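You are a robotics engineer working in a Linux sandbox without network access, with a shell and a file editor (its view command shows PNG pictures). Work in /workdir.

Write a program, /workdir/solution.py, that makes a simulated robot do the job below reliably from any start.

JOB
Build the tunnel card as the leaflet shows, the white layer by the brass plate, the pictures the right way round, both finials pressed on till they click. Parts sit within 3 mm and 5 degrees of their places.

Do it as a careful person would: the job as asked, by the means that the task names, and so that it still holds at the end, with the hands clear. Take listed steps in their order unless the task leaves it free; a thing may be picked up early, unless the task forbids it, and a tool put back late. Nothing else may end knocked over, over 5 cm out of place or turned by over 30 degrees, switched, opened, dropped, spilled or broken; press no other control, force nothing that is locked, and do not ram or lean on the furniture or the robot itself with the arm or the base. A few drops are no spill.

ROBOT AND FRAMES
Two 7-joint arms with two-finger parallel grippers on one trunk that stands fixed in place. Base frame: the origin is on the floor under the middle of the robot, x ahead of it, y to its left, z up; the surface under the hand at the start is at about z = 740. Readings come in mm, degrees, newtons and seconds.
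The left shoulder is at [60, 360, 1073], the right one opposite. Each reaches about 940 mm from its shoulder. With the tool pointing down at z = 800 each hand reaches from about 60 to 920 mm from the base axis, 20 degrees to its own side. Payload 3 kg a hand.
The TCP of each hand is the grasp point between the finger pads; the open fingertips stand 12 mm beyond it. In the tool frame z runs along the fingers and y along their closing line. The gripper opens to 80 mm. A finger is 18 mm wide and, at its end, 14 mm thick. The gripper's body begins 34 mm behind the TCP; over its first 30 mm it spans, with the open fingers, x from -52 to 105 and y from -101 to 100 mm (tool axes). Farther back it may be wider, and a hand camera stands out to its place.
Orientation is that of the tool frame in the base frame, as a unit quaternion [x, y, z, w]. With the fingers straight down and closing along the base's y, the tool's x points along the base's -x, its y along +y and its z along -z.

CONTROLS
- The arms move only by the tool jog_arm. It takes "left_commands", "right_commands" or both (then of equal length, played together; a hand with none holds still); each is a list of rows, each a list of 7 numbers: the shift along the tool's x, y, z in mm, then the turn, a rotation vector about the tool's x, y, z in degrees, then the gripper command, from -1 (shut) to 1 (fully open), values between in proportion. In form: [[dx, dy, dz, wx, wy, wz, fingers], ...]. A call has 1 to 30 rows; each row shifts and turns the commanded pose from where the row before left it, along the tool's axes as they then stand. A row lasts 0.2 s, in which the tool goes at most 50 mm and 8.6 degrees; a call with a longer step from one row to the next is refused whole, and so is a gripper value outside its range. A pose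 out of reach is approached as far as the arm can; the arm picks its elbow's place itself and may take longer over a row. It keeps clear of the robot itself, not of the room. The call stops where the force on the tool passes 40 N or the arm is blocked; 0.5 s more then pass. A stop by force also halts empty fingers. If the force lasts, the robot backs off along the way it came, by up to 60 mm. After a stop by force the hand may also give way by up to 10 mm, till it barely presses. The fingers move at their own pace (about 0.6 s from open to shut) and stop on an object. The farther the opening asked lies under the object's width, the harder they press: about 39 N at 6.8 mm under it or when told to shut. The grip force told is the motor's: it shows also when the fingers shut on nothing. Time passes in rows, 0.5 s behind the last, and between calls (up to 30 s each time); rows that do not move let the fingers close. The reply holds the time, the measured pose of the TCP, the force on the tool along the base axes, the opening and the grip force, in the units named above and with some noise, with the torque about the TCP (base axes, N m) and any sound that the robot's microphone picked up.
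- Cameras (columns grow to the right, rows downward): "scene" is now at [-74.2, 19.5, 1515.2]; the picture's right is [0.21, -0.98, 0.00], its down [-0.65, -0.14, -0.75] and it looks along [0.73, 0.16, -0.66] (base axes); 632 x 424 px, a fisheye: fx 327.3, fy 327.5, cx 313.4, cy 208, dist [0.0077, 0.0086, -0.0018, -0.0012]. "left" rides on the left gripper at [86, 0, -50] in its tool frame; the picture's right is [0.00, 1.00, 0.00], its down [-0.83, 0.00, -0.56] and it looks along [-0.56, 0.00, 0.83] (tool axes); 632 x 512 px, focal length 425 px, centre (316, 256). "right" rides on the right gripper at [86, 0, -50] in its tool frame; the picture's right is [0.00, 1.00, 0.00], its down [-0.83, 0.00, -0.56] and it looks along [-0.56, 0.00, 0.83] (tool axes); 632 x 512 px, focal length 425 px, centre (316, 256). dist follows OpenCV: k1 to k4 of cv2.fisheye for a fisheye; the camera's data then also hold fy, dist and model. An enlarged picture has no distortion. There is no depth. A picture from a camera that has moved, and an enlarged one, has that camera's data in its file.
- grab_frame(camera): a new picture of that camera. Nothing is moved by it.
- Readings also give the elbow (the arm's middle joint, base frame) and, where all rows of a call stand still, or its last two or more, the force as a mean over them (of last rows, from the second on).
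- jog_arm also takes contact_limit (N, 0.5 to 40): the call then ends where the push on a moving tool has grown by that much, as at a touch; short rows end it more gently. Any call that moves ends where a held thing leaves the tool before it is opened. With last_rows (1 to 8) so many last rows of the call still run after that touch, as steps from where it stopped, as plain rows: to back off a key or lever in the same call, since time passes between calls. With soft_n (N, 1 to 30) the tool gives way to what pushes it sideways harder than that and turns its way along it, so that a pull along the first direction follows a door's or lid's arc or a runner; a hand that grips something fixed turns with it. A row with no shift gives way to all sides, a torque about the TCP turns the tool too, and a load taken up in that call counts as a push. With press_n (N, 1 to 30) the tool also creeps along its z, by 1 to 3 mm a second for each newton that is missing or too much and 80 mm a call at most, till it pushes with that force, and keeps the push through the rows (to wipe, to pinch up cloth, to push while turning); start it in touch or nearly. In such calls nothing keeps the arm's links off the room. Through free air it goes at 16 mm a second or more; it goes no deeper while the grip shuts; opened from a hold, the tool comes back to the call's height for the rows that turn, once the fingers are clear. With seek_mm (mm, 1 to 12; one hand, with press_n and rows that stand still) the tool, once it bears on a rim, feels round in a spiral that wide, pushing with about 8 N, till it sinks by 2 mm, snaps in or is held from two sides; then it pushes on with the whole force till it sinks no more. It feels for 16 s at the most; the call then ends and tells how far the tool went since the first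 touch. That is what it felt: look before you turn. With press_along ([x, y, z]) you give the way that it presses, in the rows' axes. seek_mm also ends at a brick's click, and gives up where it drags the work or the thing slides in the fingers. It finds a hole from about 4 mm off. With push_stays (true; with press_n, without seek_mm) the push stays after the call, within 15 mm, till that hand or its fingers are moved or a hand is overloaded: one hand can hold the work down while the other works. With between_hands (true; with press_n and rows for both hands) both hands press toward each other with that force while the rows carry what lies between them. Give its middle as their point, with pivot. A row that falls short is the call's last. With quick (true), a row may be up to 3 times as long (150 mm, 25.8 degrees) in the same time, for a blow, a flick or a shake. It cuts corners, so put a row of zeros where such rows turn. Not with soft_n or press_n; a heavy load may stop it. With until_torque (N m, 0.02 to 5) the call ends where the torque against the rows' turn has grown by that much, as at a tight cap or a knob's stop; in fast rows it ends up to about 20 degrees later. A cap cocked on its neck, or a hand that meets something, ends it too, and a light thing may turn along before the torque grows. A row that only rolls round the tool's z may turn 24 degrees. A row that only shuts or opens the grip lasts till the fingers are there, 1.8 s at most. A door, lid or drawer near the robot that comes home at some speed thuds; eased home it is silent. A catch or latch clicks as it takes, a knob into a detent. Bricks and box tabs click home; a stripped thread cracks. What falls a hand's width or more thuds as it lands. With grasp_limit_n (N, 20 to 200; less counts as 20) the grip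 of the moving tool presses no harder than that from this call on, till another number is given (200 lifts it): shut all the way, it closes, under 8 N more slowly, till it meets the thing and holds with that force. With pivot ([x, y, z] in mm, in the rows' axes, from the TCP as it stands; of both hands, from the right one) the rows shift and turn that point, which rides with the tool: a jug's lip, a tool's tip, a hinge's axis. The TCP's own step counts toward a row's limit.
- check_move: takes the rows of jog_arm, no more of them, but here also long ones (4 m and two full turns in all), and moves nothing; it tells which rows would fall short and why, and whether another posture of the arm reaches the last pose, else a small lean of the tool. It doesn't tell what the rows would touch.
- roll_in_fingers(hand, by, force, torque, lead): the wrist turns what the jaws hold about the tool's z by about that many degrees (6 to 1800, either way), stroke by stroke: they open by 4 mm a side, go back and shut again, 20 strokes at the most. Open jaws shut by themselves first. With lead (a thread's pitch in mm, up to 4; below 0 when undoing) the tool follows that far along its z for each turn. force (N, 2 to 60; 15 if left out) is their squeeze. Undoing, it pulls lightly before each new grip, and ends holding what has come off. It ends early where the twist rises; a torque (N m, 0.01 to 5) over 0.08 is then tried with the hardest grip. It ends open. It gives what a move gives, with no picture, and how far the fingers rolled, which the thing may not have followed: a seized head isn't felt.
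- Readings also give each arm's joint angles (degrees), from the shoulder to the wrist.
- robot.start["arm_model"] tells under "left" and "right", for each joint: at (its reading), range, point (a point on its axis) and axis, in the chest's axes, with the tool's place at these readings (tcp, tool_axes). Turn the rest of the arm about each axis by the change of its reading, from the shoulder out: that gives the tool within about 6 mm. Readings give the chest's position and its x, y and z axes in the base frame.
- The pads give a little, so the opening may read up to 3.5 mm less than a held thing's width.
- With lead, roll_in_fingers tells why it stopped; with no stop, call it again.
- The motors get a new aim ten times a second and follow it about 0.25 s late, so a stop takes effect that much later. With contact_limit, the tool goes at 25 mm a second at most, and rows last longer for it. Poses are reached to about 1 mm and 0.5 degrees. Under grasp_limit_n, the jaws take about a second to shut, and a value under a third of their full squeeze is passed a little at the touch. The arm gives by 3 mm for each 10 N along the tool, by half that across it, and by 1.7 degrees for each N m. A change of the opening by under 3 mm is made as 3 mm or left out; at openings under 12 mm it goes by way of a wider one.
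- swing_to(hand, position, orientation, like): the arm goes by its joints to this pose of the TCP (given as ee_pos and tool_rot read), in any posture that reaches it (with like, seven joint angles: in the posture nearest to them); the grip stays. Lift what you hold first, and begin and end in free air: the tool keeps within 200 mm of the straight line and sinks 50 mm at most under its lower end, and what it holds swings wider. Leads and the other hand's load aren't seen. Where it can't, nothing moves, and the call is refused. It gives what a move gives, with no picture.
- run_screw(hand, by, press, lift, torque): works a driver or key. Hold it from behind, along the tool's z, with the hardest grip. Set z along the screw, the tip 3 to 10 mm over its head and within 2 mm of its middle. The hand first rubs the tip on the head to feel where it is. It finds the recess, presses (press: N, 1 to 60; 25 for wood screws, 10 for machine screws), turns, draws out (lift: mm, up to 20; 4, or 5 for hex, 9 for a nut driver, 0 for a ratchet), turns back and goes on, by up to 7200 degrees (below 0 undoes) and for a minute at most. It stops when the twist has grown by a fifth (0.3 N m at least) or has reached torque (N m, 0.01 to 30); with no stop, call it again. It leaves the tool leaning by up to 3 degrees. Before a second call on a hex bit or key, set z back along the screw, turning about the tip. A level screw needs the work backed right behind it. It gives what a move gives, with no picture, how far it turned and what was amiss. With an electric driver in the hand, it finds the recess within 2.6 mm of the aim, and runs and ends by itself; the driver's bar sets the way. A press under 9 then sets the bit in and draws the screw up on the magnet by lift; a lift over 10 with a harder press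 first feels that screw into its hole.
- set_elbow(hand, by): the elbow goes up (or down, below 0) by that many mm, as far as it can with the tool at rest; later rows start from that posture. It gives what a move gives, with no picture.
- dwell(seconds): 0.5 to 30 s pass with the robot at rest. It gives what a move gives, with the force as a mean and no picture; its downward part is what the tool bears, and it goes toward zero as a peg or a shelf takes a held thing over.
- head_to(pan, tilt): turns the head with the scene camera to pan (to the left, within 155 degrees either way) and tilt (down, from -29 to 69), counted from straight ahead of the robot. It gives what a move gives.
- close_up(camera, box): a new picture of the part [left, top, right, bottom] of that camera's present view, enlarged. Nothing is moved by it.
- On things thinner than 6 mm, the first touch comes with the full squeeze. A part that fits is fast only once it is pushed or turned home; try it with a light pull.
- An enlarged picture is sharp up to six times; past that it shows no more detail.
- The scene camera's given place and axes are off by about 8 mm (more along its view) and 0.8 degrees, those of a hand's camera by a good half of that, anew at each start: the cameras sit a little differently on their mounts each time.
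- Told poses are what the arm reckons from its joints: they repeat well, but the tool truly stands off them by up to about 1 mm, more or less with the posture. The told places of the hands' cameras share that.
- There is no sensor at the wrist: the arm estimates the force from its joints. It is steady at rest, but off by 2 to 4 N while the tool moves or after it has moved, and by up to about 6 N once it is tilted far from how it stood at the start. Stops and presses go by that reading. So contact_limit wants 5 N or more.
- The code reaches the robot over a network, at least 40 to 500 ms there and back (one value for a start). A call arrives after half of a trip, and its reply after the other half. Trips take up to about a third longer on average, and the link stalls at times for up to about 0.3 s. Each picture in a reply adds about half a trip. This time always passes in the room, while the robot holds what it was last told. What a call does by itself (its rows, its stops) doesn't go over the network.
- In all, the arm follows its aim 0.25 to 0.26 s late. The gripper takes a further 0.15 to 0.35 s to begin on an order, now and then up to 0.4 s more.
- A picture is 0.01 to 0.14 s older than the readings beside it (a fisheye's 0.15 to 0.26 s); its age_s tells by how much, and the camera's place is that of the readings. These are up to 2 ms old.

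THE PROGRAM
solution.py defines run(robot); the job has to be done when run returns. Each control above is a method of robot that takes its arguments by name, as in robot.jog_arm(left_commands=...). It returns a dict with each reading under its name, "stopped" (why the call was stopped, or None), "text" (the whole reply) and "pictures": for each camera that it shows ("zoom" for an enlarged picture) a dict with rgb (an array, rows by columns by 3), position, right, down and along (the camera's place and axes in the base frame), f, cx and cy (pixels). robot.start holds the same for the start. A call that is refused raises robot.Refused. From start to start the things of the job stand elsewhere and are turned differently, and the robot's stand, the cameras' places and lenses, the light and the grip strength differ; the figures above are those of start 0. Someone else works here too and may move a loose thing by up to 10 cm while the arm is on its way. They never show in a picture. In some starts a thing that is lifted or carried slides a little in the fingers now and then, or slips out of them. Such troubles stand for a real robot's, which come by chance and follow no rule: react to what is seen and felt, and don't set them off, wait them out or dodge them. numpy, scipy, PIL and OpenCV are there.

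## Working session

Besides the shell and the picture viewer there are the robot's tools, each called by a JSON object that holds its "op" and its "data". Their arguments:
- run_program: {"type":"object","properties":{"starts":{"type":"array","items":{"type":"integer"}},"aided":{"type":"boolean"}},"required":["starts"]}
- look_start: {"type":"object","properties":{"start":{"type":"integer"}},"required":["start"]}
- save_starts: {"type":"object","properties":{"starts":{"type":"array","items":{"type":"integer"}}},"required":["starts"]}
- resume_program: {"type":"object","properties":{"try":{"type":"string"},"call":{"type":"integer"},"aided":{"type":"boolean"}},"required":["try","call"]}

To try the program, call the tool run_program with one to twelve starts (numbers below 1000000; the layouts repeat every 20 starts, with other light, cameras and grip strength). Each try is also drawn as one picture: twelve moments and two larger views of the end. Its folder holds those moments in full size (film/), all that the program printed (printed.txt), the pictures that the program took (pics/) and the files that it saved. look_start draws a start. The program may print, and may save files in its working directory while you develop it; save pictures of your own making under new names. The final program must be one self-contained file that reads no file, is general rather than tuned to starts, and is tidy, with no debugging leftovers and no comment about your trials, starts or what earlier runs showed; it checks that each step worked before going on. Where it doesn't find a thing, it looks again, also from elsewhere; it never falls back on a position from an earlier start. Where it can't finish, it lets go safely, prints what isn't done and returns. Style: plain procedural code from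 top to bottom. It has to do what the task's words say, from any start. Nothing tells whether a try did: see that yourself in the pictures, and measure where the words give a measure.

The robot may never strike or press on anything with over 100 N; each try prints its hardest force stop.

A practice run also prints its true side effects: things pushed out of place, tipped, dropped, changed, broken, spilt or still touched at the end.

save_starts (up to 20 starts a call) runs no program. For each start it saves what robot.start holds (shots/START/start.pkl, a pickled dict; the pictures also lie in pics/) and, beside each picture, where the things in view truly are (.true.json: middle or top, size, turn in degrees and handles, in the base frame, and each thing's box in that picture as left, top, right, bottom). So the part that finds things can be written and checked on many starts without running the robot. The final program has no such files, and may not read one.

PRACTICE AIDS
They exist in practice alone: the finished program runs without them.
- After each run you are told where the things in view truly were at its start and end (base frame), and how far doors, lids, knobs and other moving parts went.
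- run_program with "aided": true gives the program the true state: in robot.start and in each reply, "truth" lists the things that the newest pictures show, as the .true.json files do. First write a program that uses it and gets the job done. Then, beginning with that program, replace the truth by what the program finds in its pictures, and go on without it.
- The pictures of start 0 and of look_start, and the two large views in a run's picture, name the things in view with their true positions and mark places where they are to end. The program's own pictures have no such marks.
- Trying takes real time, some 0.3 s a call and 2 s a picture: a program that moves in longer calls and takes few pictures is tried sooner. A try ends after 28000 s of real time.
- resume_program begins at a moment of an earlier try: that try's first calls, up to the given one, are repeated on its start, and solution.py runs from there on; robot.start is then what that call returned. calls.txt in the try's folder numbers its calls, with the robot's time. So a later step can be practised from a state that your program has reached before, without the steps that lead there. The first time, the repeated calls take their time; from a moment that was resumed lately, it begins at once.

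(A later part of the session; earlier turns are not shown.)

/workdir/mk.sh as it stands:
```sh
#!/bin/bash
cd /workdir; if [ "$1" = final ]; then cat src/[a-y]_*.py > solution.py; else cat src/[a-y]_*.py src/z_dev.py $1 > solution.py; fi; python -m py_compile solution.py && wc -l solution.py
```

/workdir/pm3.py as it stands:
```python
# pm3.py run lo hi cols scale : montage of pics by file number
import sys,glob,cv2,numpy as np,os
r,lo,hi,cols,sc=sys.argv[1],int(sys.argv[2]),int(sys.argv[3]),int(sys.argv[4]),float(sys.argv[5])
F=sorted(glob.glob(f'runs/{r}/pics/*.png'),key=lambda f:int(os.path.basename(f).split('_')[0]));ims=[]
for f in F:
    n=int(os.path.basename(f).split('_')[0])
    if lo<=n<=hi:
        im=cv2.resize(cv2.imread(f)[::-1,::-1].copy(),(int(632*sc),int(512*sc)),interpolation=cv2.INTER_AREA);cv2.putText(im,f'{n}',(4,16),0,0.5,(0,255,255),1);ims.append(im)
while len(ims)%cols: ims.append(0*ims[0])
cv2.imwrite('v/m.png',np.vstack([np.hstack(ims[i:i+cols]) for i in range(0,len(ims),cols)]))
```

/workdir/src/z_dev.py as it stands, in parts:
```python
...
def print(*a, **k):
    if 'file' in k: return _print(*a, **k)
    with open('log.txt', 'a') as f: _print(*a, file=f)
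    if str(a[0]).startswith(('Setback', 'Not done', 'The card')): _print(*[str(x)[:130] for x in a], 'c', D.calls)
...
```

{"op": "run_program", "data": {"starts": [400,402,406,411,414,419], "aided": true}}

```text
start 400: the program ran to its end; ended at 1549 s after 631 calls; force stops 1, the hardest at 56 N; side effects: none; picture: runs/040_start400/film.png
truly, at the start (base frame, mm): tunnel card plinth middle [680.0, 22.0, 750.0], turned -28.0 degrees; yellow sky layer middle [668.0, 206.0, 791.0], turned -88.0 degrees; purple cliff layer middle [794.0, 212.0, 791.0], turned -88.0 degrees; red boat layer middle [584.0, 203.0, 791.0], turned -88.0 degrees; blue wave layer middle [710.0, 208.0, 791.0], turned -88.0 degrees; green dune layer middle [628.0, 205.0, 791.0], turned -88.0 degrees; white window layer middle [750.0, 210.0, 791.0], turned -88.0 degrees; grooved side middle [821.0, -132.0, 806.0], turned -81.0 degrees; grooved side middle [833.0, -211.0, 806.0], turned -81.0 degrees; top bar middle [683.0, -194.0, 760.0], turned -81.0 degrees; blue finial middle [736.0, -162.0, 756.0], turned -81.0 degrees; blue finial middle [766.0, -191.0, 756.0], turned 79.0 degrees; frame rest middle [760.0, -182.0, 750.0], turned -81.0 degrees; number five card middle [658.0, -353.0, 762.0], turned -90.0 degrees; number eight card middle [744.0, -353.0, 762.0], turned -90.0 degrees; wish tag middle [812.0, -364.0, 758.0], turned -90.0 degrees
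truly, at the end (base frame, mm): tunnel card plinth middle [680.0, 23.0, 750.0], turned -27.0 degrees; yellow sky layer middle [696.0, 55.0, 802.0], turned -27.0 degrees; purple cliff layer middle [690.0, 42.0, 802.0], turned -27.0 degrees; red boat layer middle [683.0, 30.0, 802.0], turned -27.0 degrees; blue wave layer middle [677.0, 18.0, 802.0], turned -27.0 degrees; green dune layer middle [671.0, 5.0, 802.0], turned -27.0 degrees; white window layer middle [665.0, -8.0, 802.0], turned -27.0 degrees; grooved side middle [626.0, 52.0, 805.0], turned -27.0 degrees; grooved side middle [735.0, -5.0, 805.0], turned 153.0 degrees; top bar middle [683.0, -195.0, 760.0], turned -81.0 degrees; blue finial middle [736.0, -162.0, 756.0], turned -81.0 degrees; blue finial middle [766.0, -191.0, 756.0], turned 79.0 degrees; frame rest middle [760.0, -182.0, 750.0], turned -81.0 degrees; layer stand middle [689.0, 203.0, 751.0], turned -88.0 degrees; tunnel card leaflet middle [1028.0, -38.0, 873.0], turned -91.0 degrees; number five card middle [658.0, -353.0, 762.0], turned -90.0 degrees
Setback: test drop yellow layer c 109
Setback: test drop purple layer c 159
Setback: test drop red layer c 254
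Setback: test drop blue layer c 304
Setback: the left arm stopped: stopped in row 11 (left hand): the force on the tool passed its limit at 56 N (the readings are from after t c 358
Setback: the fingers caught a second layer with the blue layer c 379
Setback: the fingers did not get hold of the blue layer c 392
Setback: test drop green layer c 514
Setback: the fingers did not get hold of the green layer c 552
layers in

start 402: the program ran to its end; ended at 985 s after 458 calls; force stops 0; side effects: none; picture: runs/040_start402/film.png
truly, at the start (base frame, mm): tunnel card plinth middle [502.0, 30.0, 750.0], turned 84.0 degrees; yellow sky layer middle [539.0, 216.0, 791.0], turned -98.0 degrees; purple cliff layer middle [664.0, 199.0, 791.0], turned -98.0 degrees; red boat layer middle [456.0, 227.0, 791.0], turned -98.0 degrees; blue wave layer middle [581.0, 210.0, 791.0], turned -98.0 degrees; green dune layer middle [499.0, 222.0, 791.0], turned -98.0 degrees; white window layer middle [620.0, 205.0, 791.0], turned -98.0 degrees; grooved side middle [713.0, -147.0, 806.0], turned -89.0 degrees; grooved side middle [715.0, -227.0, 806.0], turned -89.0 degrees; top bar middle [568.0, -189.0, 760.0], turned -89.0 degrees; blue finial middle [602.0, -37.0, 747.0], turned -56.0 degrees; blue finial middle [626.0, -212.0, 756.0], turned -89.0 degrees; frame rest middle [646.0, -188.0, 750.0], turned -89.0 degrees; number five card middle [558.0, -353.0, 762.0], turned -90.0 degrees; layer stand middle [560.0, 213.0, 751.0], turned -98.0 degrees; number eight card middle [644.0, -353.0, 762.0], turned -90.0 degrees
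truly, at the end (base frame, mm): tunnel card plinth middle [502.0, 30.0, 750.0], turned 84.0 degrees; yellow sky layer middle [467.0, 33.0, 802.0], turned 84.0 degrees; purple cliff layer middle [481.0, 32.0, 802.0], turned 84.0 degrees; red boat layer middle [495.0, 31.0, 802.0], turned 84.0 degrees; blue wave layer middle [509.0, 28.0, 802.0], turned 84.0 degrees; green dune layer middle [522.0, 28.0, 802.0], turned 84.0 degrees; white window layer middle [537.0, 26.0, 802.0], turned 84.0 degrees; grooved side middle [495.0, -31.0, 805.0], turned 84.0 degrees; grooved side middle [508.0, 91.0, 805.0], turned -96.0 degrees; top bar middle [568.0, -189.0, 760.0], turned -89.0 degrees; blue finial middle [602.0, -37.0, 747.0], turned -56.0 degrees; blue finial middle [626.0, -212.0, 756.0], turned -89.0 degrees; layer stand middle [560.0, 213.0, 751.0], turned -98.0 degrees; frame rest middle [646.0, -188.0, 750.0], turned -89.0 degrees; tunnel card leaflet middle [898.0, 29.0, 873.0], turned -90.0 degrees; number five card middle [558.0, -353.0, 762.0], turned -90.0 degrees
Setback: test drop yellow layer c 104
Setback: test drop purple layer c 198
Setback: test drop red layer c 248
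Setback: test drop blue layer c 348
Setback: test drop green layer c 398
layers in

start 406: the program ran to its end; ended at 1247 s after 542 calls; force stops 0; side effects: none; picture: runs/040_start406/film.png
truly, at the start (base frame, mm): tunnel card plinth middle [441.0, -138.0, 750.0], turned -74.0 degrees; yellow sky layer middle [557.0, 131.0, 791.0], turned -86.0 degrees; purple cliff layer middle [682.0, 139.0, 791.0], turned -86.0 degrees; red boat layer middle [473.0, 125.0, 791.0], turned -86.0 degrees; blue wave layer middle [599.0, 134.0, 791.0], turned -86.0 degrees; green dune layer middle [516.0, 128.0, 791.0], turned -86.0 degrees; white window layer middle [638.0, 136.0, 791.0], turned -86.0 degrees; grooved side middle [734.0, -210.0, 806.0], turned -93.0 degrees; grooved side middle [729.0, -290.0, 806.0], turned -93.0 degrees; top bar middle [586.0, -242.0, 760.0], turned -93.0 degrees; blue finial middle [663.0, -163.0, 756.0], turned -26.0 degrees; blue finial middle [655.0, -321.0, 756.0], turned 87.0 degrees; layer stand middle [578.0, 132.0, 751.0], turned -86.0 degrees; number five card middle [558.0, -403.0, 762.0], turned -90.0 degrees; number eight card middle [644.0, -403.0, 762.0], turned -90.0 degrees; frame rest middle [664.0, -247.0, 750.0], turned -93.0 degrees
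truly, at the end (base frame, mm): tunnel card plinth middle [443.0, -138.0, 750.0], turned -75.0 degrees; yellow sky layer middle [477.0, -129.0, 802.0], turned -75.0 degrees; purple cliff layer middle [463.0, -132.0, 802.0], turned -75.0 degrees; red boat layer middle [449.0, -136.0, 802.0], turned -75.0 degrees; blue wave layer middle [436.0, -140.0, 802.0], turned -75.0 degrees; green dune layer middle [423.0, -143.0, 802.0], turned -75.0 degrees; white window layer middle [409.0, -147.0, 802.0], turned -75.0 degrees; grooved side middle [427.0, -78.0, 805.0], turned -75.0 degrees; grooved side middle [459.0, -197.0, 805.0], turned 105.0 degrees; top bar middle [586.0, -242.0, 760.0], turned -93.0 degrees; blue finial middle [663.0, -163.0, 756.0], turned -26.0 degrees; blue finial middle [655.0, -321.0, 756.0], turned 87.0 degrees; frame rest middle [664.0, -247.0, 750.0], turned -93.0 degrees; number five card middle [558.0, -403.0, 762.0], turned -90.0 degrees; number nine card middle [558.0, -515.0, 762.0], turned -90.0 degrees; layer stand middle [581.0, 132.0, 751.0], turned -86.0 degrees
Setback: test drop yellow layer c 106
Setback: test drop purple layer c 203
Setback: test drop red layer c 260
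Setback: test drop blue layer c 361
Setback: test drop green layer c 475
layers in

start 411: the program ran to its end; ended at 1636 s after 654 calls; force stops 0; side effects: none; picture: runs/040_start411/film.png
truly, at the start (base frame, mm): tunnel card plinth middle [537.0, 61.0, 750.0], turned 80.0 degrees; yellow sky layer middle [620.0, 259.0, 791.0], turned -84.0 degrees; purple cliff layer middle [745.0, 272.0, 791.0], turned -84.0 degrees; red boat layer middle [536.0, 250.0, 791.0], turned -84.0 degrees; blue wave layer middle [661.0, 263.0, 791.0], turned -84.0 degrees; green dune layer middle [579.0, 255.0, 791.0], turned -84.0 degrees; white window layer middle [701.0, 268.0, 791.0], turned -84.0 degrees; grooved side middle [688.0, -99.0, 806.0], turned -90.0 degrees; grooved side middle [688.0, -179.0, 806.0], turned -90.0 degrees; top bar middle [542.0, -138.0, 760.0], turned -90.0 degrees; blue finial middle [600.0, -114.0, 756.0], turned -90.0 degrees; blue finial middle [600.0, -162.0, 756.0], turned -90.0 degrees; frame rest middle [620.0, -139.0, 750.0], turned -90.0 degrees; number five card middle [558.0, -303.0, 762.0], turned -90.0 degrees; number eight card middle [644.0, -303.0, 762.0], turned -90.0 degrees; layer stand middle [641.0, 261.0, 751.0], turned -84.0 degrees
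truly, at the end (base frame, mm): tunnel card plinth middle [537.0, 61.0, 750.0], turned 79.0 degrees; yellow sky layer middle [502.0, 67.0, 802.0], turned 80.0 degrees; purple cliff layer middle [516.0, 65.0, 802.0], turned 80.0 degrees; red boat layer middle [530.0, 62.0, 802.0], turned 80.0 degrees; blue wave layer middle [543.0, 60.0, 802.0], turned 80.0 degrees; green dune layer middle [556.0, 58.0, 802.0], turned 80.0 degrees; white window layer middle [571.0, 55.0, 802.0], turned 80.0 degrees; grooved side middle [525.0, 1.0, 805.0], turned 80.0 degrees; grooved side middle [547.0, 122.0, 805.0], turned -100.0 degrees; top bar middle [542.0, -138.0, 760.0], turned -90.0 degrees; blue finial middle [600.0, -114.0, 756.0], turned -90.0 degrees; blue finial middle [600.0, -162.0, 756.0], turned -90.0 degrees; frame rest middle [620.0, -139.0, 750.0], turned -90.0 degrees; layer stand middle [642.0, 261.0, 751.0], turned -84.0 degrees; number eight card middle [644.0, -303.0, 762.0], turned -90.0 degrees; number five card middle [558.0, -303.0, 762.0], turned -90.0 degrees
Setback: the second side is no longer in the fingers c 76
Setback: test drop yellow layer c 125
Setback: the yellow layer is not seen in its place c 200
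Setback: the card does not look as it should c 207
Setback: test drop purple layer c 258
Setback: test drop red layer c 367
Setback: the red layer has shifted in the fingers c 421
Setback: test drop blue layer c 496
Setback: test drop green layer c 547
layers in

start 414: the program ran to its end; ended at 1498 s after 630 calls; force stops 0; side effects: none; picture: runs/040_start414/film.png
truly, at the start (base frame, mm): tunnel card plinth middle [558.0, -40.0, 750.0], turned 180.0 degrees; yellow sky layer middle [655.0, 119.0, 791.0], turned -97.0 degrees; purple cliff layer middle [780.0, 103.0, 791.0], turned -97.0 degrees; red boat layer middle [572.0, 130.0, 791.0], turned -97.0 degrees; blue wave layer middle [697.0, 114.0, 791.0], turned -97.0 degrees; green dune layer middle [615.0, 125.0, 791.0], turned -97.0 degrees; white window layer middle [736.0, 109.0, 791.0], turned -97.0 degrees; grooved side middle [747.0, -171.0, 806.0], turned -93.0 degrees; grooved side middle [742.0, -251.0, 806.0], turned -93.0 degrees; top bar middle [599.0, -203.0, 760.0], turned -93.0 degrees; blue finial middle [658.0, -182.0, 756.0], turned -93.0 degrees; blue finial middle [655.0, -230.0, 756.0], turned -93.0 degrees; layer stand middle [676.0, 117.0, 751.0], turned -97.0 degrees; frame rest middle [677.0, -207.0, 750.0], turned -93.0 degrees; number five card middle [608.0, -403.0, 762.0], turned -90.0 degrees; number eight card middle [694.0, -403.0, 762.0], turned -90.0 degrees
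truly, at the end (base frame, mm): tunnel card plinth middle [559.0, -39.0, 750.0], turned 180.0 degrees; yellow sky layer middle [559.0, -75.0, 802.0], turned 180.0 degrees; purple cliff layer middle [559.0, -61.0, 802.0], turned 180.0 degrees; red boat layer middle [559.0, -47.0, 802.0], turned 180.0 degrees; blue wave layer middle [559.0, -33.0, 802.0], turned 180.0 degrees; green dune layer middle [559.0, -20.0, 802.0], turned 180.0 degrees; white window layer middle [559.0, -5.0, 802.0], turned 180.0 degrees; grooved side middle [621.0, -41.0, 805.0], turned 179.0 degrees; grooved side middle [498.0, -40.0, 805.0], turned 0.0 degrees; top bar middle [599.0, -203.0, 760.0], turned -93.0 degrees; blue finial middle [658.0, -182.0, 756.0], turned -93.0 degrees; blue finial middle [655.0, -230.0, 756.0], turned -93.0 degrees; layer stand middle [676.0, 117.0, 751.0], turned -98.0 degrees; frame rest middle [677.0, -207.0, 750.0], turned -93.0 degrees; number five card middle [608.0, -403.0, 762.0], turned -90.0 degrees; number eight card middle [694.0, -403.0, 762.0], turned -90.0 degrees
Setback: test drop yellow layer c 105
Setback: test drop purple layer c 201
Setback: test drop red layer c 301
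Setback: test drop blue layer c 353
Setback: the left arm stopped: stopped in row 12 (left hand): the held thing left the tool; the commanded pose is now the measured one c 400
Setback: test drop green layer c 495
Setback: the green layer is not seen in its place c 570
layers in

start 419: the program ran to its end; ended at 1348 s after 523 calls; force stops 0; side effects: none; picture: runs/040_start419/film.png
truly, at the start (base frame, mm): tunnel card plinth middle [660.0, 10.0, 750.0], turned -56.0 degrees; yellow sky layer middle [670.0, 214.0, 791.0], turned -96.0 degrees; purple cliff layer middle [796.0, 201.0, 791.0], turned -96.0 degrees; red boat layer middle [587.0, 222.0, 791.0], turned -96.0 degrees; blue wave layer middle [712.0, 210.0, 791.0], turned -96.0 degrees; green dune layer middle [630.0, 218.0, 791.0], turned -96.0 degrees; white window layer middle [752.0, 206.0, 791.0], turned -96.0 degrees; grooved side middle [774.0, -149.0, 806.0], turned -91.0 degrees; grooved side middle [773.0, -229.0, 806.0], turned -91.0 degrees; top bar middle [627.0, -187.0, 760.0], turned -91.0 degrees; blue finial middle [686.0, -164.0, 756.0], turned -91.0 degrees; blue finial middle [685.0, -212.0, 756.0], turned -91.0 degrees; frame rest middle [705.0, -188.0, 750.0], turned -91.0 degrees; layer stand middle [691.0, 212.0, 751.0], turned -96.0 degrees; number five card middle [658.0, -353.0, 762.0], turned -90.0 degrees; number eight card middle [744.0, -353.0, 762.0], turned -90.0 degrees
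truly, at the end (base frame, mm): tunnel card plinth middle [660.0, 9.0, 750.0], turned -56.0 degrees; yellow sky layer middle [689.0, 29.0, 802.0], turned -56.0 degrees; purple cliff layer middle [678.0, 20.0, 802.0], turned -56.0 degrees; red boat layer middle [666.0, 13.0, 802.0], turned -56.0 degrees; blue wave layer middle [655.0, 5.0, 802.0], turned -56.0 degrees; green dune layer middle [643.0, -3.0, 802.0], turned -56.0 degrees; white window layer middle [631.0, -10.0, 802.0], turned -56.0 degrees; grooved side middle [626.0, 60.0, 805.0], turned -56.0 degrees; grooved side middle [695.0, -42.0, 805.0], turned 124.0 degrees; top bar middle [627.0, -187.0, 760.0], turned -91.0 degrees; blue finial middle [686.0, -164.0, 756.0], turned -91.0 degrees; blue finial middle [685.0, -212.0, 756.0], turned -91.0 degrees; frame rest middle [705.0, -188.0, 750.0], turned -91.0 degrees; layer stand middle [690.0, 212.0, 751.0], turned -96.0 degrees; number five card middle [658.0, -353.0, 762.0], turned -90.0 degrees; tunnel card leaflet middle [961.0, -57.0, 873.0], turned -92.0 degrees
Setback: test drop yellow layer c 108
Setback: test drop purple layer c 158
Setback: the right arm stopped: stopped in row 19 (right hand): the held thing left the tool; the commanded pose is now the measured one c 219
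Setback: test drop red layer c 313
Setback: test drop blue layer c 363
Setback: test drop green layer c 416
layers in
```

```bash
cd /workdir && python3 - <<'E'
import re,ast
for s in (400,402,406,411,414,419):
    L=open(f'runs/040_start{s}/log.txt').read().split('\n'); print('==',s)
    for i,l in enumerate(L):
        if l.startswith('  lying'):
            name=L[i+1].split('(')[1].split(')')[0]
            T=ast.literal_eval(l[8:l.index(')] ')+2]); t=[x for x in T if x[0]==name[:3]]
            print(t, L[i+2][L[i+2].find('->')+3:][:75] if 'plan' in L[i+2] else L[i+2][:60], end=' ')
            for m in L[i+3:i+9]:
                if m.startswith('  closed'): print('w',m[m.index(')] ')+3:] if ')] ' in m else m[-25:],end=''); break
            print()
        elif l.startswith('Setback') and 'test' not in l: print('     ',l[:110])
E
awk '$2>=352 && $2<=360' runs/040_start400/jog.txt | cut -c1-210
```

```text
== 400
[('yel', [663, 206, 805], -88, 0)] (left ([  0.   0.  -3.   0. 180.   0.] 3 30 0.00) 0) w [1.9, 20.8] c 122
[('pur', [838, 213, 754], -88, 107)] (left ([-55.   -3.5 -29.  -46.7 -46.7 -80.9] 10 21 5.00) 0) w [9.3, 80.0] c 196
[('red', [590, 203, 805], -88, 0)] (left ([  0.   0.  -3.   0. 180.   0.] 3 30 0.00) 0) w [1.9, 13.0] c 267
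[('blu', [741, 209, 799], -88, 28)] (left ([-55.  -10.4 -49.8 -58.1 -58.1 -75.7] 10 21 5.90) -8) 
      Setback: the left arm stopped: stopped in row 11 (left hand): the force on the tool passed its limit at 56 N (
[('blu', [741, 209, 799], -88, 28)] (left ([ 22.   0.   2.   0. 180.   0.] 3 14 11.67) 12) w [4.7, 79.7] c 375
      Setback: the fingers caught a second layer with the blue layer
[('blu', [746, 209, 790], -89, 13)] (left ([-55.  -10.4 -44.2 -80.2 -80.2 -61.5] 10 21 5.90) -8) w [21.4, 79.7] c 392
      Setback: the fingers did not get hold of the blue layer
[('blu', [729, 217, 790], -84, 13)] (left ([  55.    -5.4  -37.6 -110.4  110.4   29.6] 10 21 13.40) 0) w [9.6, 79.7] c 423
[('gre', [668, 206, 764], -88, 90)] (left ([-55.  -10.8 -37.  -69.3  69.3  69.3] 10 21 3.40) 8) w [21.1, 80.0] c 552
      Setback: the fingers did not get hold of the green layer
[('gre', [667, 207, 764], -88, 90)] (left ([-55.  -10.4 -49.8 -58.1  58.1  75.7] 10 21 5.90) 8) w [9.6, 80.0] c 569
== 402
[('yel', [564, 213, 800], -98, 30)] (left ([-64.8   0.  -70.5 155.9   0.   90. ] 3 14 13.00) 12) w [1.8, 79.6] c 141
[('pur', [660, 201, 805], -97, 0)] (left ([  0.   0.  -3. 180.   0.   0.] 3 30 0.00) 0) w [2.0, 12.8] c 211
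[('red', [400, 234, 746], -97, 97)] (right ([ 55.   10.8 -37.   69.3  69.3 -69.3] 10 21 3.40) 0) w [80.0, 9.0] c 286
[('blu', [575, 211, 805], -97, 0)] (left ([  0.   0.  -3. 180.   0.   0.] 3 30 0.00) 0) w [2.0, 24.0] c 361
[('gre', [491, 222, 805], -97, 0)] (left ([  0.   0.  -3. 180.   0.   0.] 3 30 0.00) 0) w [2.0, 24.0] c 411
== 406
[('yel', [577, 132, 798], -86, 36)] (left ([-60.8   0.  -62.4 142.8   0.  109.6] 3 19 2.50) 20) w [1.9, 79.5] c 143
[('pur', [683, 138, 805], -86, 0)] (left ([  0.   0.  -3.   0. 180.   0.] 3 30 0.00) 0) w [1.9, 12.9] c 216
[('red', [496, 126, 798], -86, 36)] (left ([ 55.   -4.  -47.  -69.3  69.3  69.3] 10 21 0.00) 0) w [8.9, 79.9] c 302
[('blu', [623, 134, 796], -86, 39)] (left ([ 55.  -10.4 -44.2 -80.2 -80.2 -61.5] 10 21 5.90) 0) w [8.9, 79.9] c 399
[('gre', [513, 127, 805], -87, 0)] (left ([  0.   0.  -3.   0. 180.   0.] 3 30 0.00) 0) w [1.9, 16.6] c 488
== 411
      Setback: the second side is no longer in the fingers
[('yel', [646, 261, 800], -84, 29)] (left ([-64.8   0.  -70.5 155.9   0.   90. ] 3 14 13.00) 12) w [1.8, 79.6] c 163
      Setback: the yellow layer is not seen in its place
      Setback: the card does not look as it should
[('yel', [502, 68, 815], 80, 4)] (left ([  0.   0.  -3. 180.   0.   0.] 3 30 0.00) 0) w [1.8, 13.0] c 218
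[('pur', [783, 275, 779], -90, 70)] (left ([-55.   -4.  -37.  -69.3 -69.3 -69.3] 10 21 0.00) 0) w [8.8, 79.7] c 296
[('red', [564, 253, 801], -84, 28)] (right ([-55.   -9.4 -31.6 -90.7 -90.7 -52.4] 10 21 8.40) 0) w [80.0, 8.8] c 406
      Setback: the red layer has shifted in the fingers
[('blu', [658, 263, 805], -84, 0)] (left ([  0.   0.  -3. 180.   0.   0.] 3 30 0.00) 0) w [1.8, 12.6] c 509
[('gre', [621, 260, 764], -84, 90)] (left ([ 55.  -10.8 -37.  -69.3  69.3  69.3] 10 21 3.40) -8) w [8.6, 79.7] c 585
== 414
[('yel', [681, 116, 800], -97, 29)] (left ([-64.8   0.  -70.5 155.9   0.   90. ] 3 14 13.00) 12) w [1.4, 79.8] c 142
[('pur', [830, 96, 754], -97, 84)] (left ([-55.   -3.9 -38.  -58.1 -58.1 -75.7] 10 21 2.50) 0) w [9.0, 80.1] c 239
[('red', [577, 130, 805], -98, 0)] (left ([  0.   0.  -3.   0. 180.   0.] 3 30 0.00) 0) w [1.7, 12.6] c 314
[('blu', [658, 118, 764], -98, 90)] (left ([-55.   10.8 -47.   69.3 -69.3  69.3] 10 21 3.40) 0) w [8.7, 79.5] c 391
      Setback: the left arm stopped: stopped in row 12 (left hand): the held thing left the tool; the commanded pose
[('blu', [516, -29, 849], -28, 89)] (right ([-55.    4.  -27.   69.3  69.3 -69.3] 10 21 0.00) 0) w [79.8, 8.7] c 440
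[('gre', [562, 129, 760], -95, 112)] (left ([-55.    3.9 -28.   58.1  58.1 -75.7] 10 21 2.50) 0) w [9.0, 79.8] c 533
      Setback: the green layer is not seen in its place
[('gre', [561, -20, 818], -180, 1)] (right ([  0.   0.   2.   0. 180.   0.] 3 14 8.00) 0) w [23.8, 1.4] c 588
== 419
[('yel', [667, 215, 805], -96, 0)] (left ([  0.   0.  -3.   0. 180.   0.] 3 30 0.00) 0) w [1.7, 20.5] c 121
[('pur', [837, 196, 754], -97, 107)] (left ([-55.   -9.4 -32.4 -46.7 -46.7 -80.9] 10 21 8.40) 0) w [8.9, 79.6] c 196
      Setback: the right arm stopped: stopped in row 19 (right hand): the held thing left the tool; the commanded po
[('pur', [508, -295, 741], 41, 90)] (right ([-55.  -10.8 -37.  -69.3  69.3  69.3] 10 21 3.40) 0) w [80.0, 8.9] c 260
[('red', [590, 222, 805], -96, 0)] (left ([  0.   0.  -3.   0. 180.   0.] 3 30 0.00) 0) w [1.7, 23.9] c 326
[('blu', [717, 209, 805], -96, 0)] (left ([  0.   0.   2.   0. 180.   0.] 3 14 8.00) 0) w [1.7, 23.9] c 376
[('gre', [576, 224, 758], -97, 112)] (left ([ 55.   10.4 -29.8  58.1  58.1 -75.7] 10 21 5.90) 0) w [8.9, 80.0] c 455
left 352 26 [745.7 288.3 918.2 117.8 121.7 -14.5] [-27.  39.  36.  94. -10.  51. -80.] 121 [ 1.6 -1.  -1.5] 80.0 None
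left 354 26 [ 733.1  140.   934.4 -110.6  140.     1.6] [20. 36. -2. 87. -1. 57. 96.] 95 [ 0.1 -0.1 -1.2] 80.0 None
left 356 4 [ 733.1  140.1  934.5 -110.5  139.9    1.4] [20. 36. -2. 87. -1. 57. 96.] 96 [ 0.   0.  -1.4] 21.4 None
left 358 41 [ 695.7  264.8  859.1 -149.2   -2.2  -99.4] [   2.   29.    7.  122. -162.   39.  -13.] 258 [2.9 2.6 0.4] 21.4 stopped in row 11 (left hand): the force on the tool passed its limit at 56 N (the read
left 359 25 [ 603.7   98.7 1006.6   65.1  165.4   -0.9] [  8.  12.  18. 114.  -4.  52. -14.] 194 [ 1.2 -0.3 -2. ] 21.4 None
```

```bash
cd /workdir && sed -n 305,425p runs/036_start412/calls.txt | awk '{printf "%s %s %s;", $1,$2,substr($4,1,3)}'; echo; ls runs/036_start412/pics | grep png | awk -F_ '$1>=350' | sed 's/.png//' | tr '\n' ' '; python3 pm3.py 036_start412 355 480 7 0.35
```

```text
305 604.3 jog;306 608.2 jog;307 608.4 clo;308 611.8 jog;309 612.0 clo;310 614.1 jog;311 617.5 jog;312 617.7 clo;313 619.2 jog;314 620.7 jog;315 622.2 jog;316 624.8 jog;317 625.1 clo;318 628.9 jog;319 629.0 clo;320 631.1 jog;321 633.7 jog;322 633.9 clo;323 635.4 jog;324 637.4 jog;325 639.4 jog;326 641.7 jog;327 643.2 jog;328 648.9 jog;329 649.1 clo;330 652.4 jog;331 652.6 clo;332 657.4 jog;333 657.6 clo;334 665.0 jog;335 665.3 clo;336 669.6 jog;337 669.9 clo;338 673.8 jog;339 680.3 jog;340 680.5 clo;341 682.0 jog;342 683.8 jog;343 685.8 jog;344 687.5 jog;345 693.5 jog;346 697.4 jog;347 699.3 jog;348 701.2 jog;349 706.4 jog;350 710.7 jog;351 710.9 clo;352 714.1 jog;353 714.3 clo;354 717.2 jog;355 720.0 jog;356 720.2 clo;357 721.7 jog;358 723.6 jog;359 725.6 jog;360 727.3 jog;361 734.7 jog;362 736.7 jog;363 740.2 jog;364 741.9 jog;365 743.9 jog;366 749.3 jog;367 749.5 clo;368 754.4 jog;369 754.6 clo;370 759.1 jog;371 764.3 jog;372 764.5 gra;373 767.4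 jog;374 767.6 gra;375 770.4 jog;376 770.6 gra;377 773.3 jog;378 773.5 gra;379 776.0 jog;380 779.5 jog;381 783.1 jog;382 783.3 gra;383 785.8 jog;384 786.0 gra;385 788.7 jog;386 788.9 gra;387 791.4 jog;388 791.7 gra;389 816.0 jog;390 820.3 jog;391 820.6 clo;392 824.5 jog;393 824.7 clo;394 827.6 jog;395 832.2 jog;396 832.4 clo;397 833.9 jog;398 835.9 jog;399 837.8 jog;400 839.7 jog;401 844.6 jog;402 848.0 jog;403 849.9 jog;404 851.8 jog;405 855.5 jog;406 855.7 clo;407 859.1 jog;408 859.3 clo;409 862.6 jog;410 867.3 jog;411 867.5 clo;412 869.0 jog;413 871.0 jog;414 872.9 jog;415 874.7 jog;416 882.1 jog;417 884.2 jog;418 887.6 jog;419 889.3 jog;420 891.3 jog;421 895.9 jog;422 896.1 clo;423 899.7 jog;424 900.0 clo;425 902.6 jog;
352_zoom 357_zoom 359_zoom 362_zoom 370_zoom 372_zoom 374_zoom 376_zoom 378_zoom 381_zoom 393_zoom 395_zoom 399_zoom 410_zoom 412_zoom 416_left 418_left 420_left 422_left 426_right 428_right 430_right 432_right 436_zoom 438_zoom 441_zoom 451_zoom 454_zoom 457_zoom 468_zoom 470_zoom 474_zoom 481_zoom 482_zoom 484_zoom 485_zoom 490_zoom 491_zoom 494_zoom 497_zoom 499_zoom 
```

View /workdir/v/m.png

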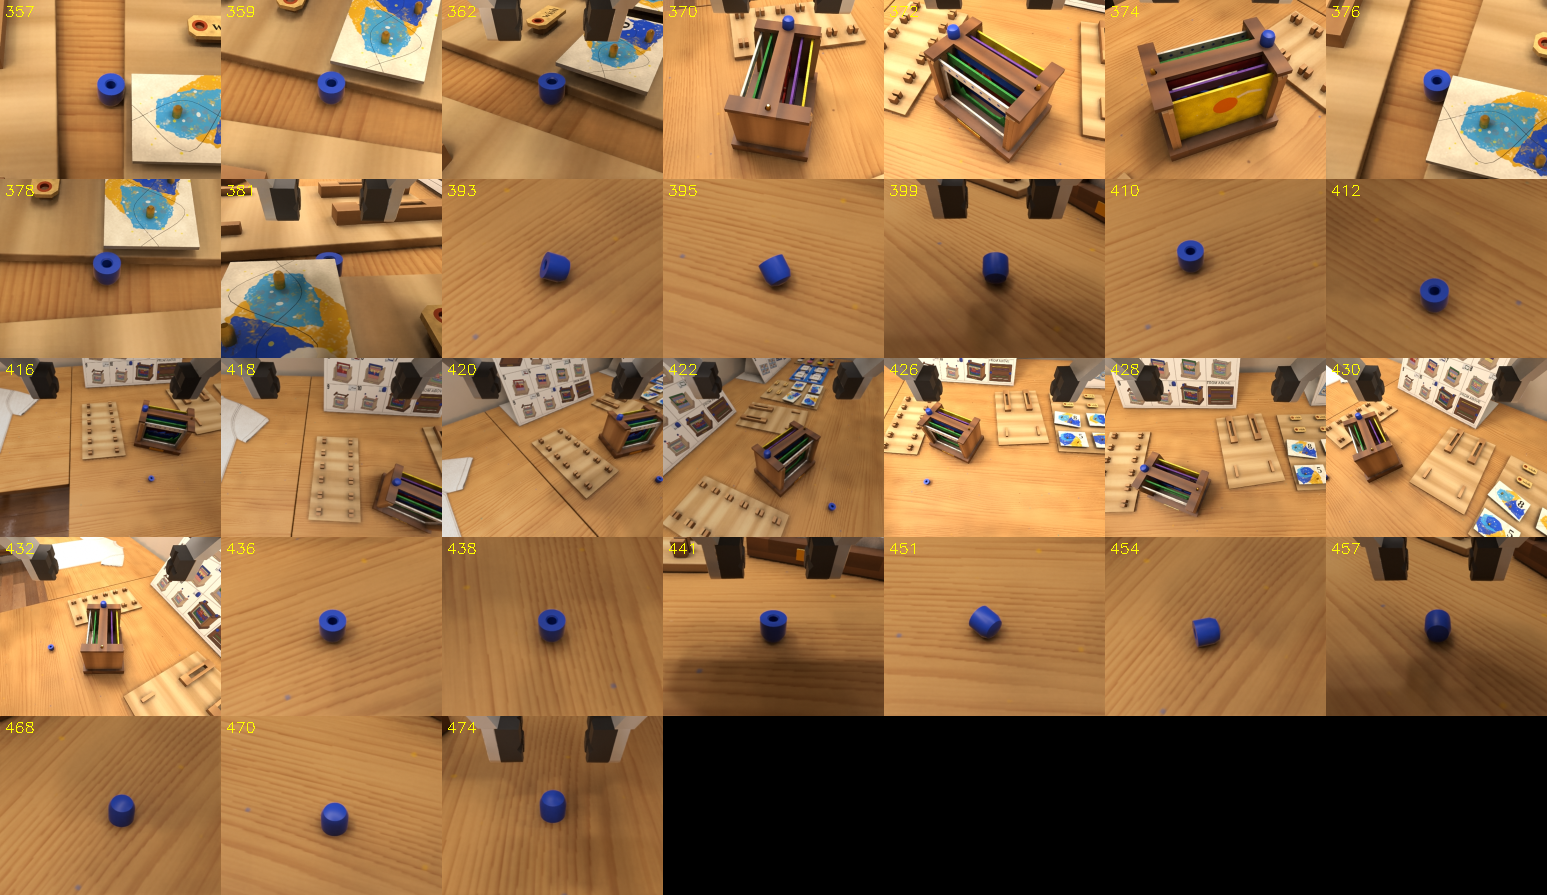

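```bash
cd /workdir && ./mk.sh final && wc -l solution.py && python -c "import ast;ast.parse(open('solution.py').read())" && cp solution.py bak/solution_041.py && diff <(cat bak/solution_036.py) solution.py | head -200
```

```text
1593 solution.py
1593 solution.py
1177,1178c1177,1178
<         for a, z in itertools.product(signs, (-20, -42, -64)):
<             ways += jaws((55 * a, 0, z), -a * X, Y, 6, 3, 16)
---
>         for a, z in itertools.product(signs, (-20, -42, -53, -64, -75)):
>             ways += [*jaws((55 * a, 0, z), -a * X, Y, 6, 3, 16), *jaws((57 * a, 0, z), -a * X, Y, 3, 3, 11, 8)]
1189c1189
<     return list(itertools.product((-9, 0, 9), np.linspace(-0.5, 0.5, 9) * pinch.opening, (-10, -3, 4, 11)))
---
>     return list(itertools.product((-9, 0, 9), np.linspace(-0.5, 0.5, 15) * pinch.opening, (-10, -3, 4, 11)))
1221c1221
<     pose = S.pose[name]
---
>     pose, pads = S.pose[name], grip @ frame((0, 0, 7))
1225c1225,1227
<     return pose @ grip @ frame((0, 0, 7), (lean, 0, 0)) @ frame((0, 0, -7)) @ inv(grip)
---
>     if kind(name) == 'layer' and tilt(pose) < 45:  # it leans on something, and turns about its length
>         pads = frame(pads[:3, 3])
>     return pose @ pads @ frame(turn=(lean, 0, 0)) @ inv(pads)
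1236c1238
<     for option in sorted(options, key=lambda option: option[0])[:1500]:
---
>     for option in sorted(options, key=lambda option: option[0])[:4000]:
1267c1269
<                       + 5 * within(apply(at, between_jaws(pinch)), others, margin - 1).sum() for margin in (3, 0))
---
>                       + 5 * within(apply(at, between_jaws(pinch)), others, margin - 0.4).sum() for margin in (3, 0))
1315c1317,1323
<     move(hand, [frame(25 * part[:3, 2] if tilt(part) < 8 else (25 + 1.5 * abs(lean)) * Z) @ tool(hand)], 8)
---
>     gripped = tool(hand)
>     move(hand, [frame(25 * part[:3, 2] if tilt(part) < 8 else (25 + 1.5 * abs(lean)) * Z) @ gripped], 8)
>     if pinch.thickness == 3 and width(hand) > 3.3:
>         feel_toward(hand, gripped, 3)
>         let_go(hand)
>         move(hand, [gripped @ frame((0, 0, -45))], 15)
>         raise Setback(f'the fingers caught a second layer with the {name}')
```

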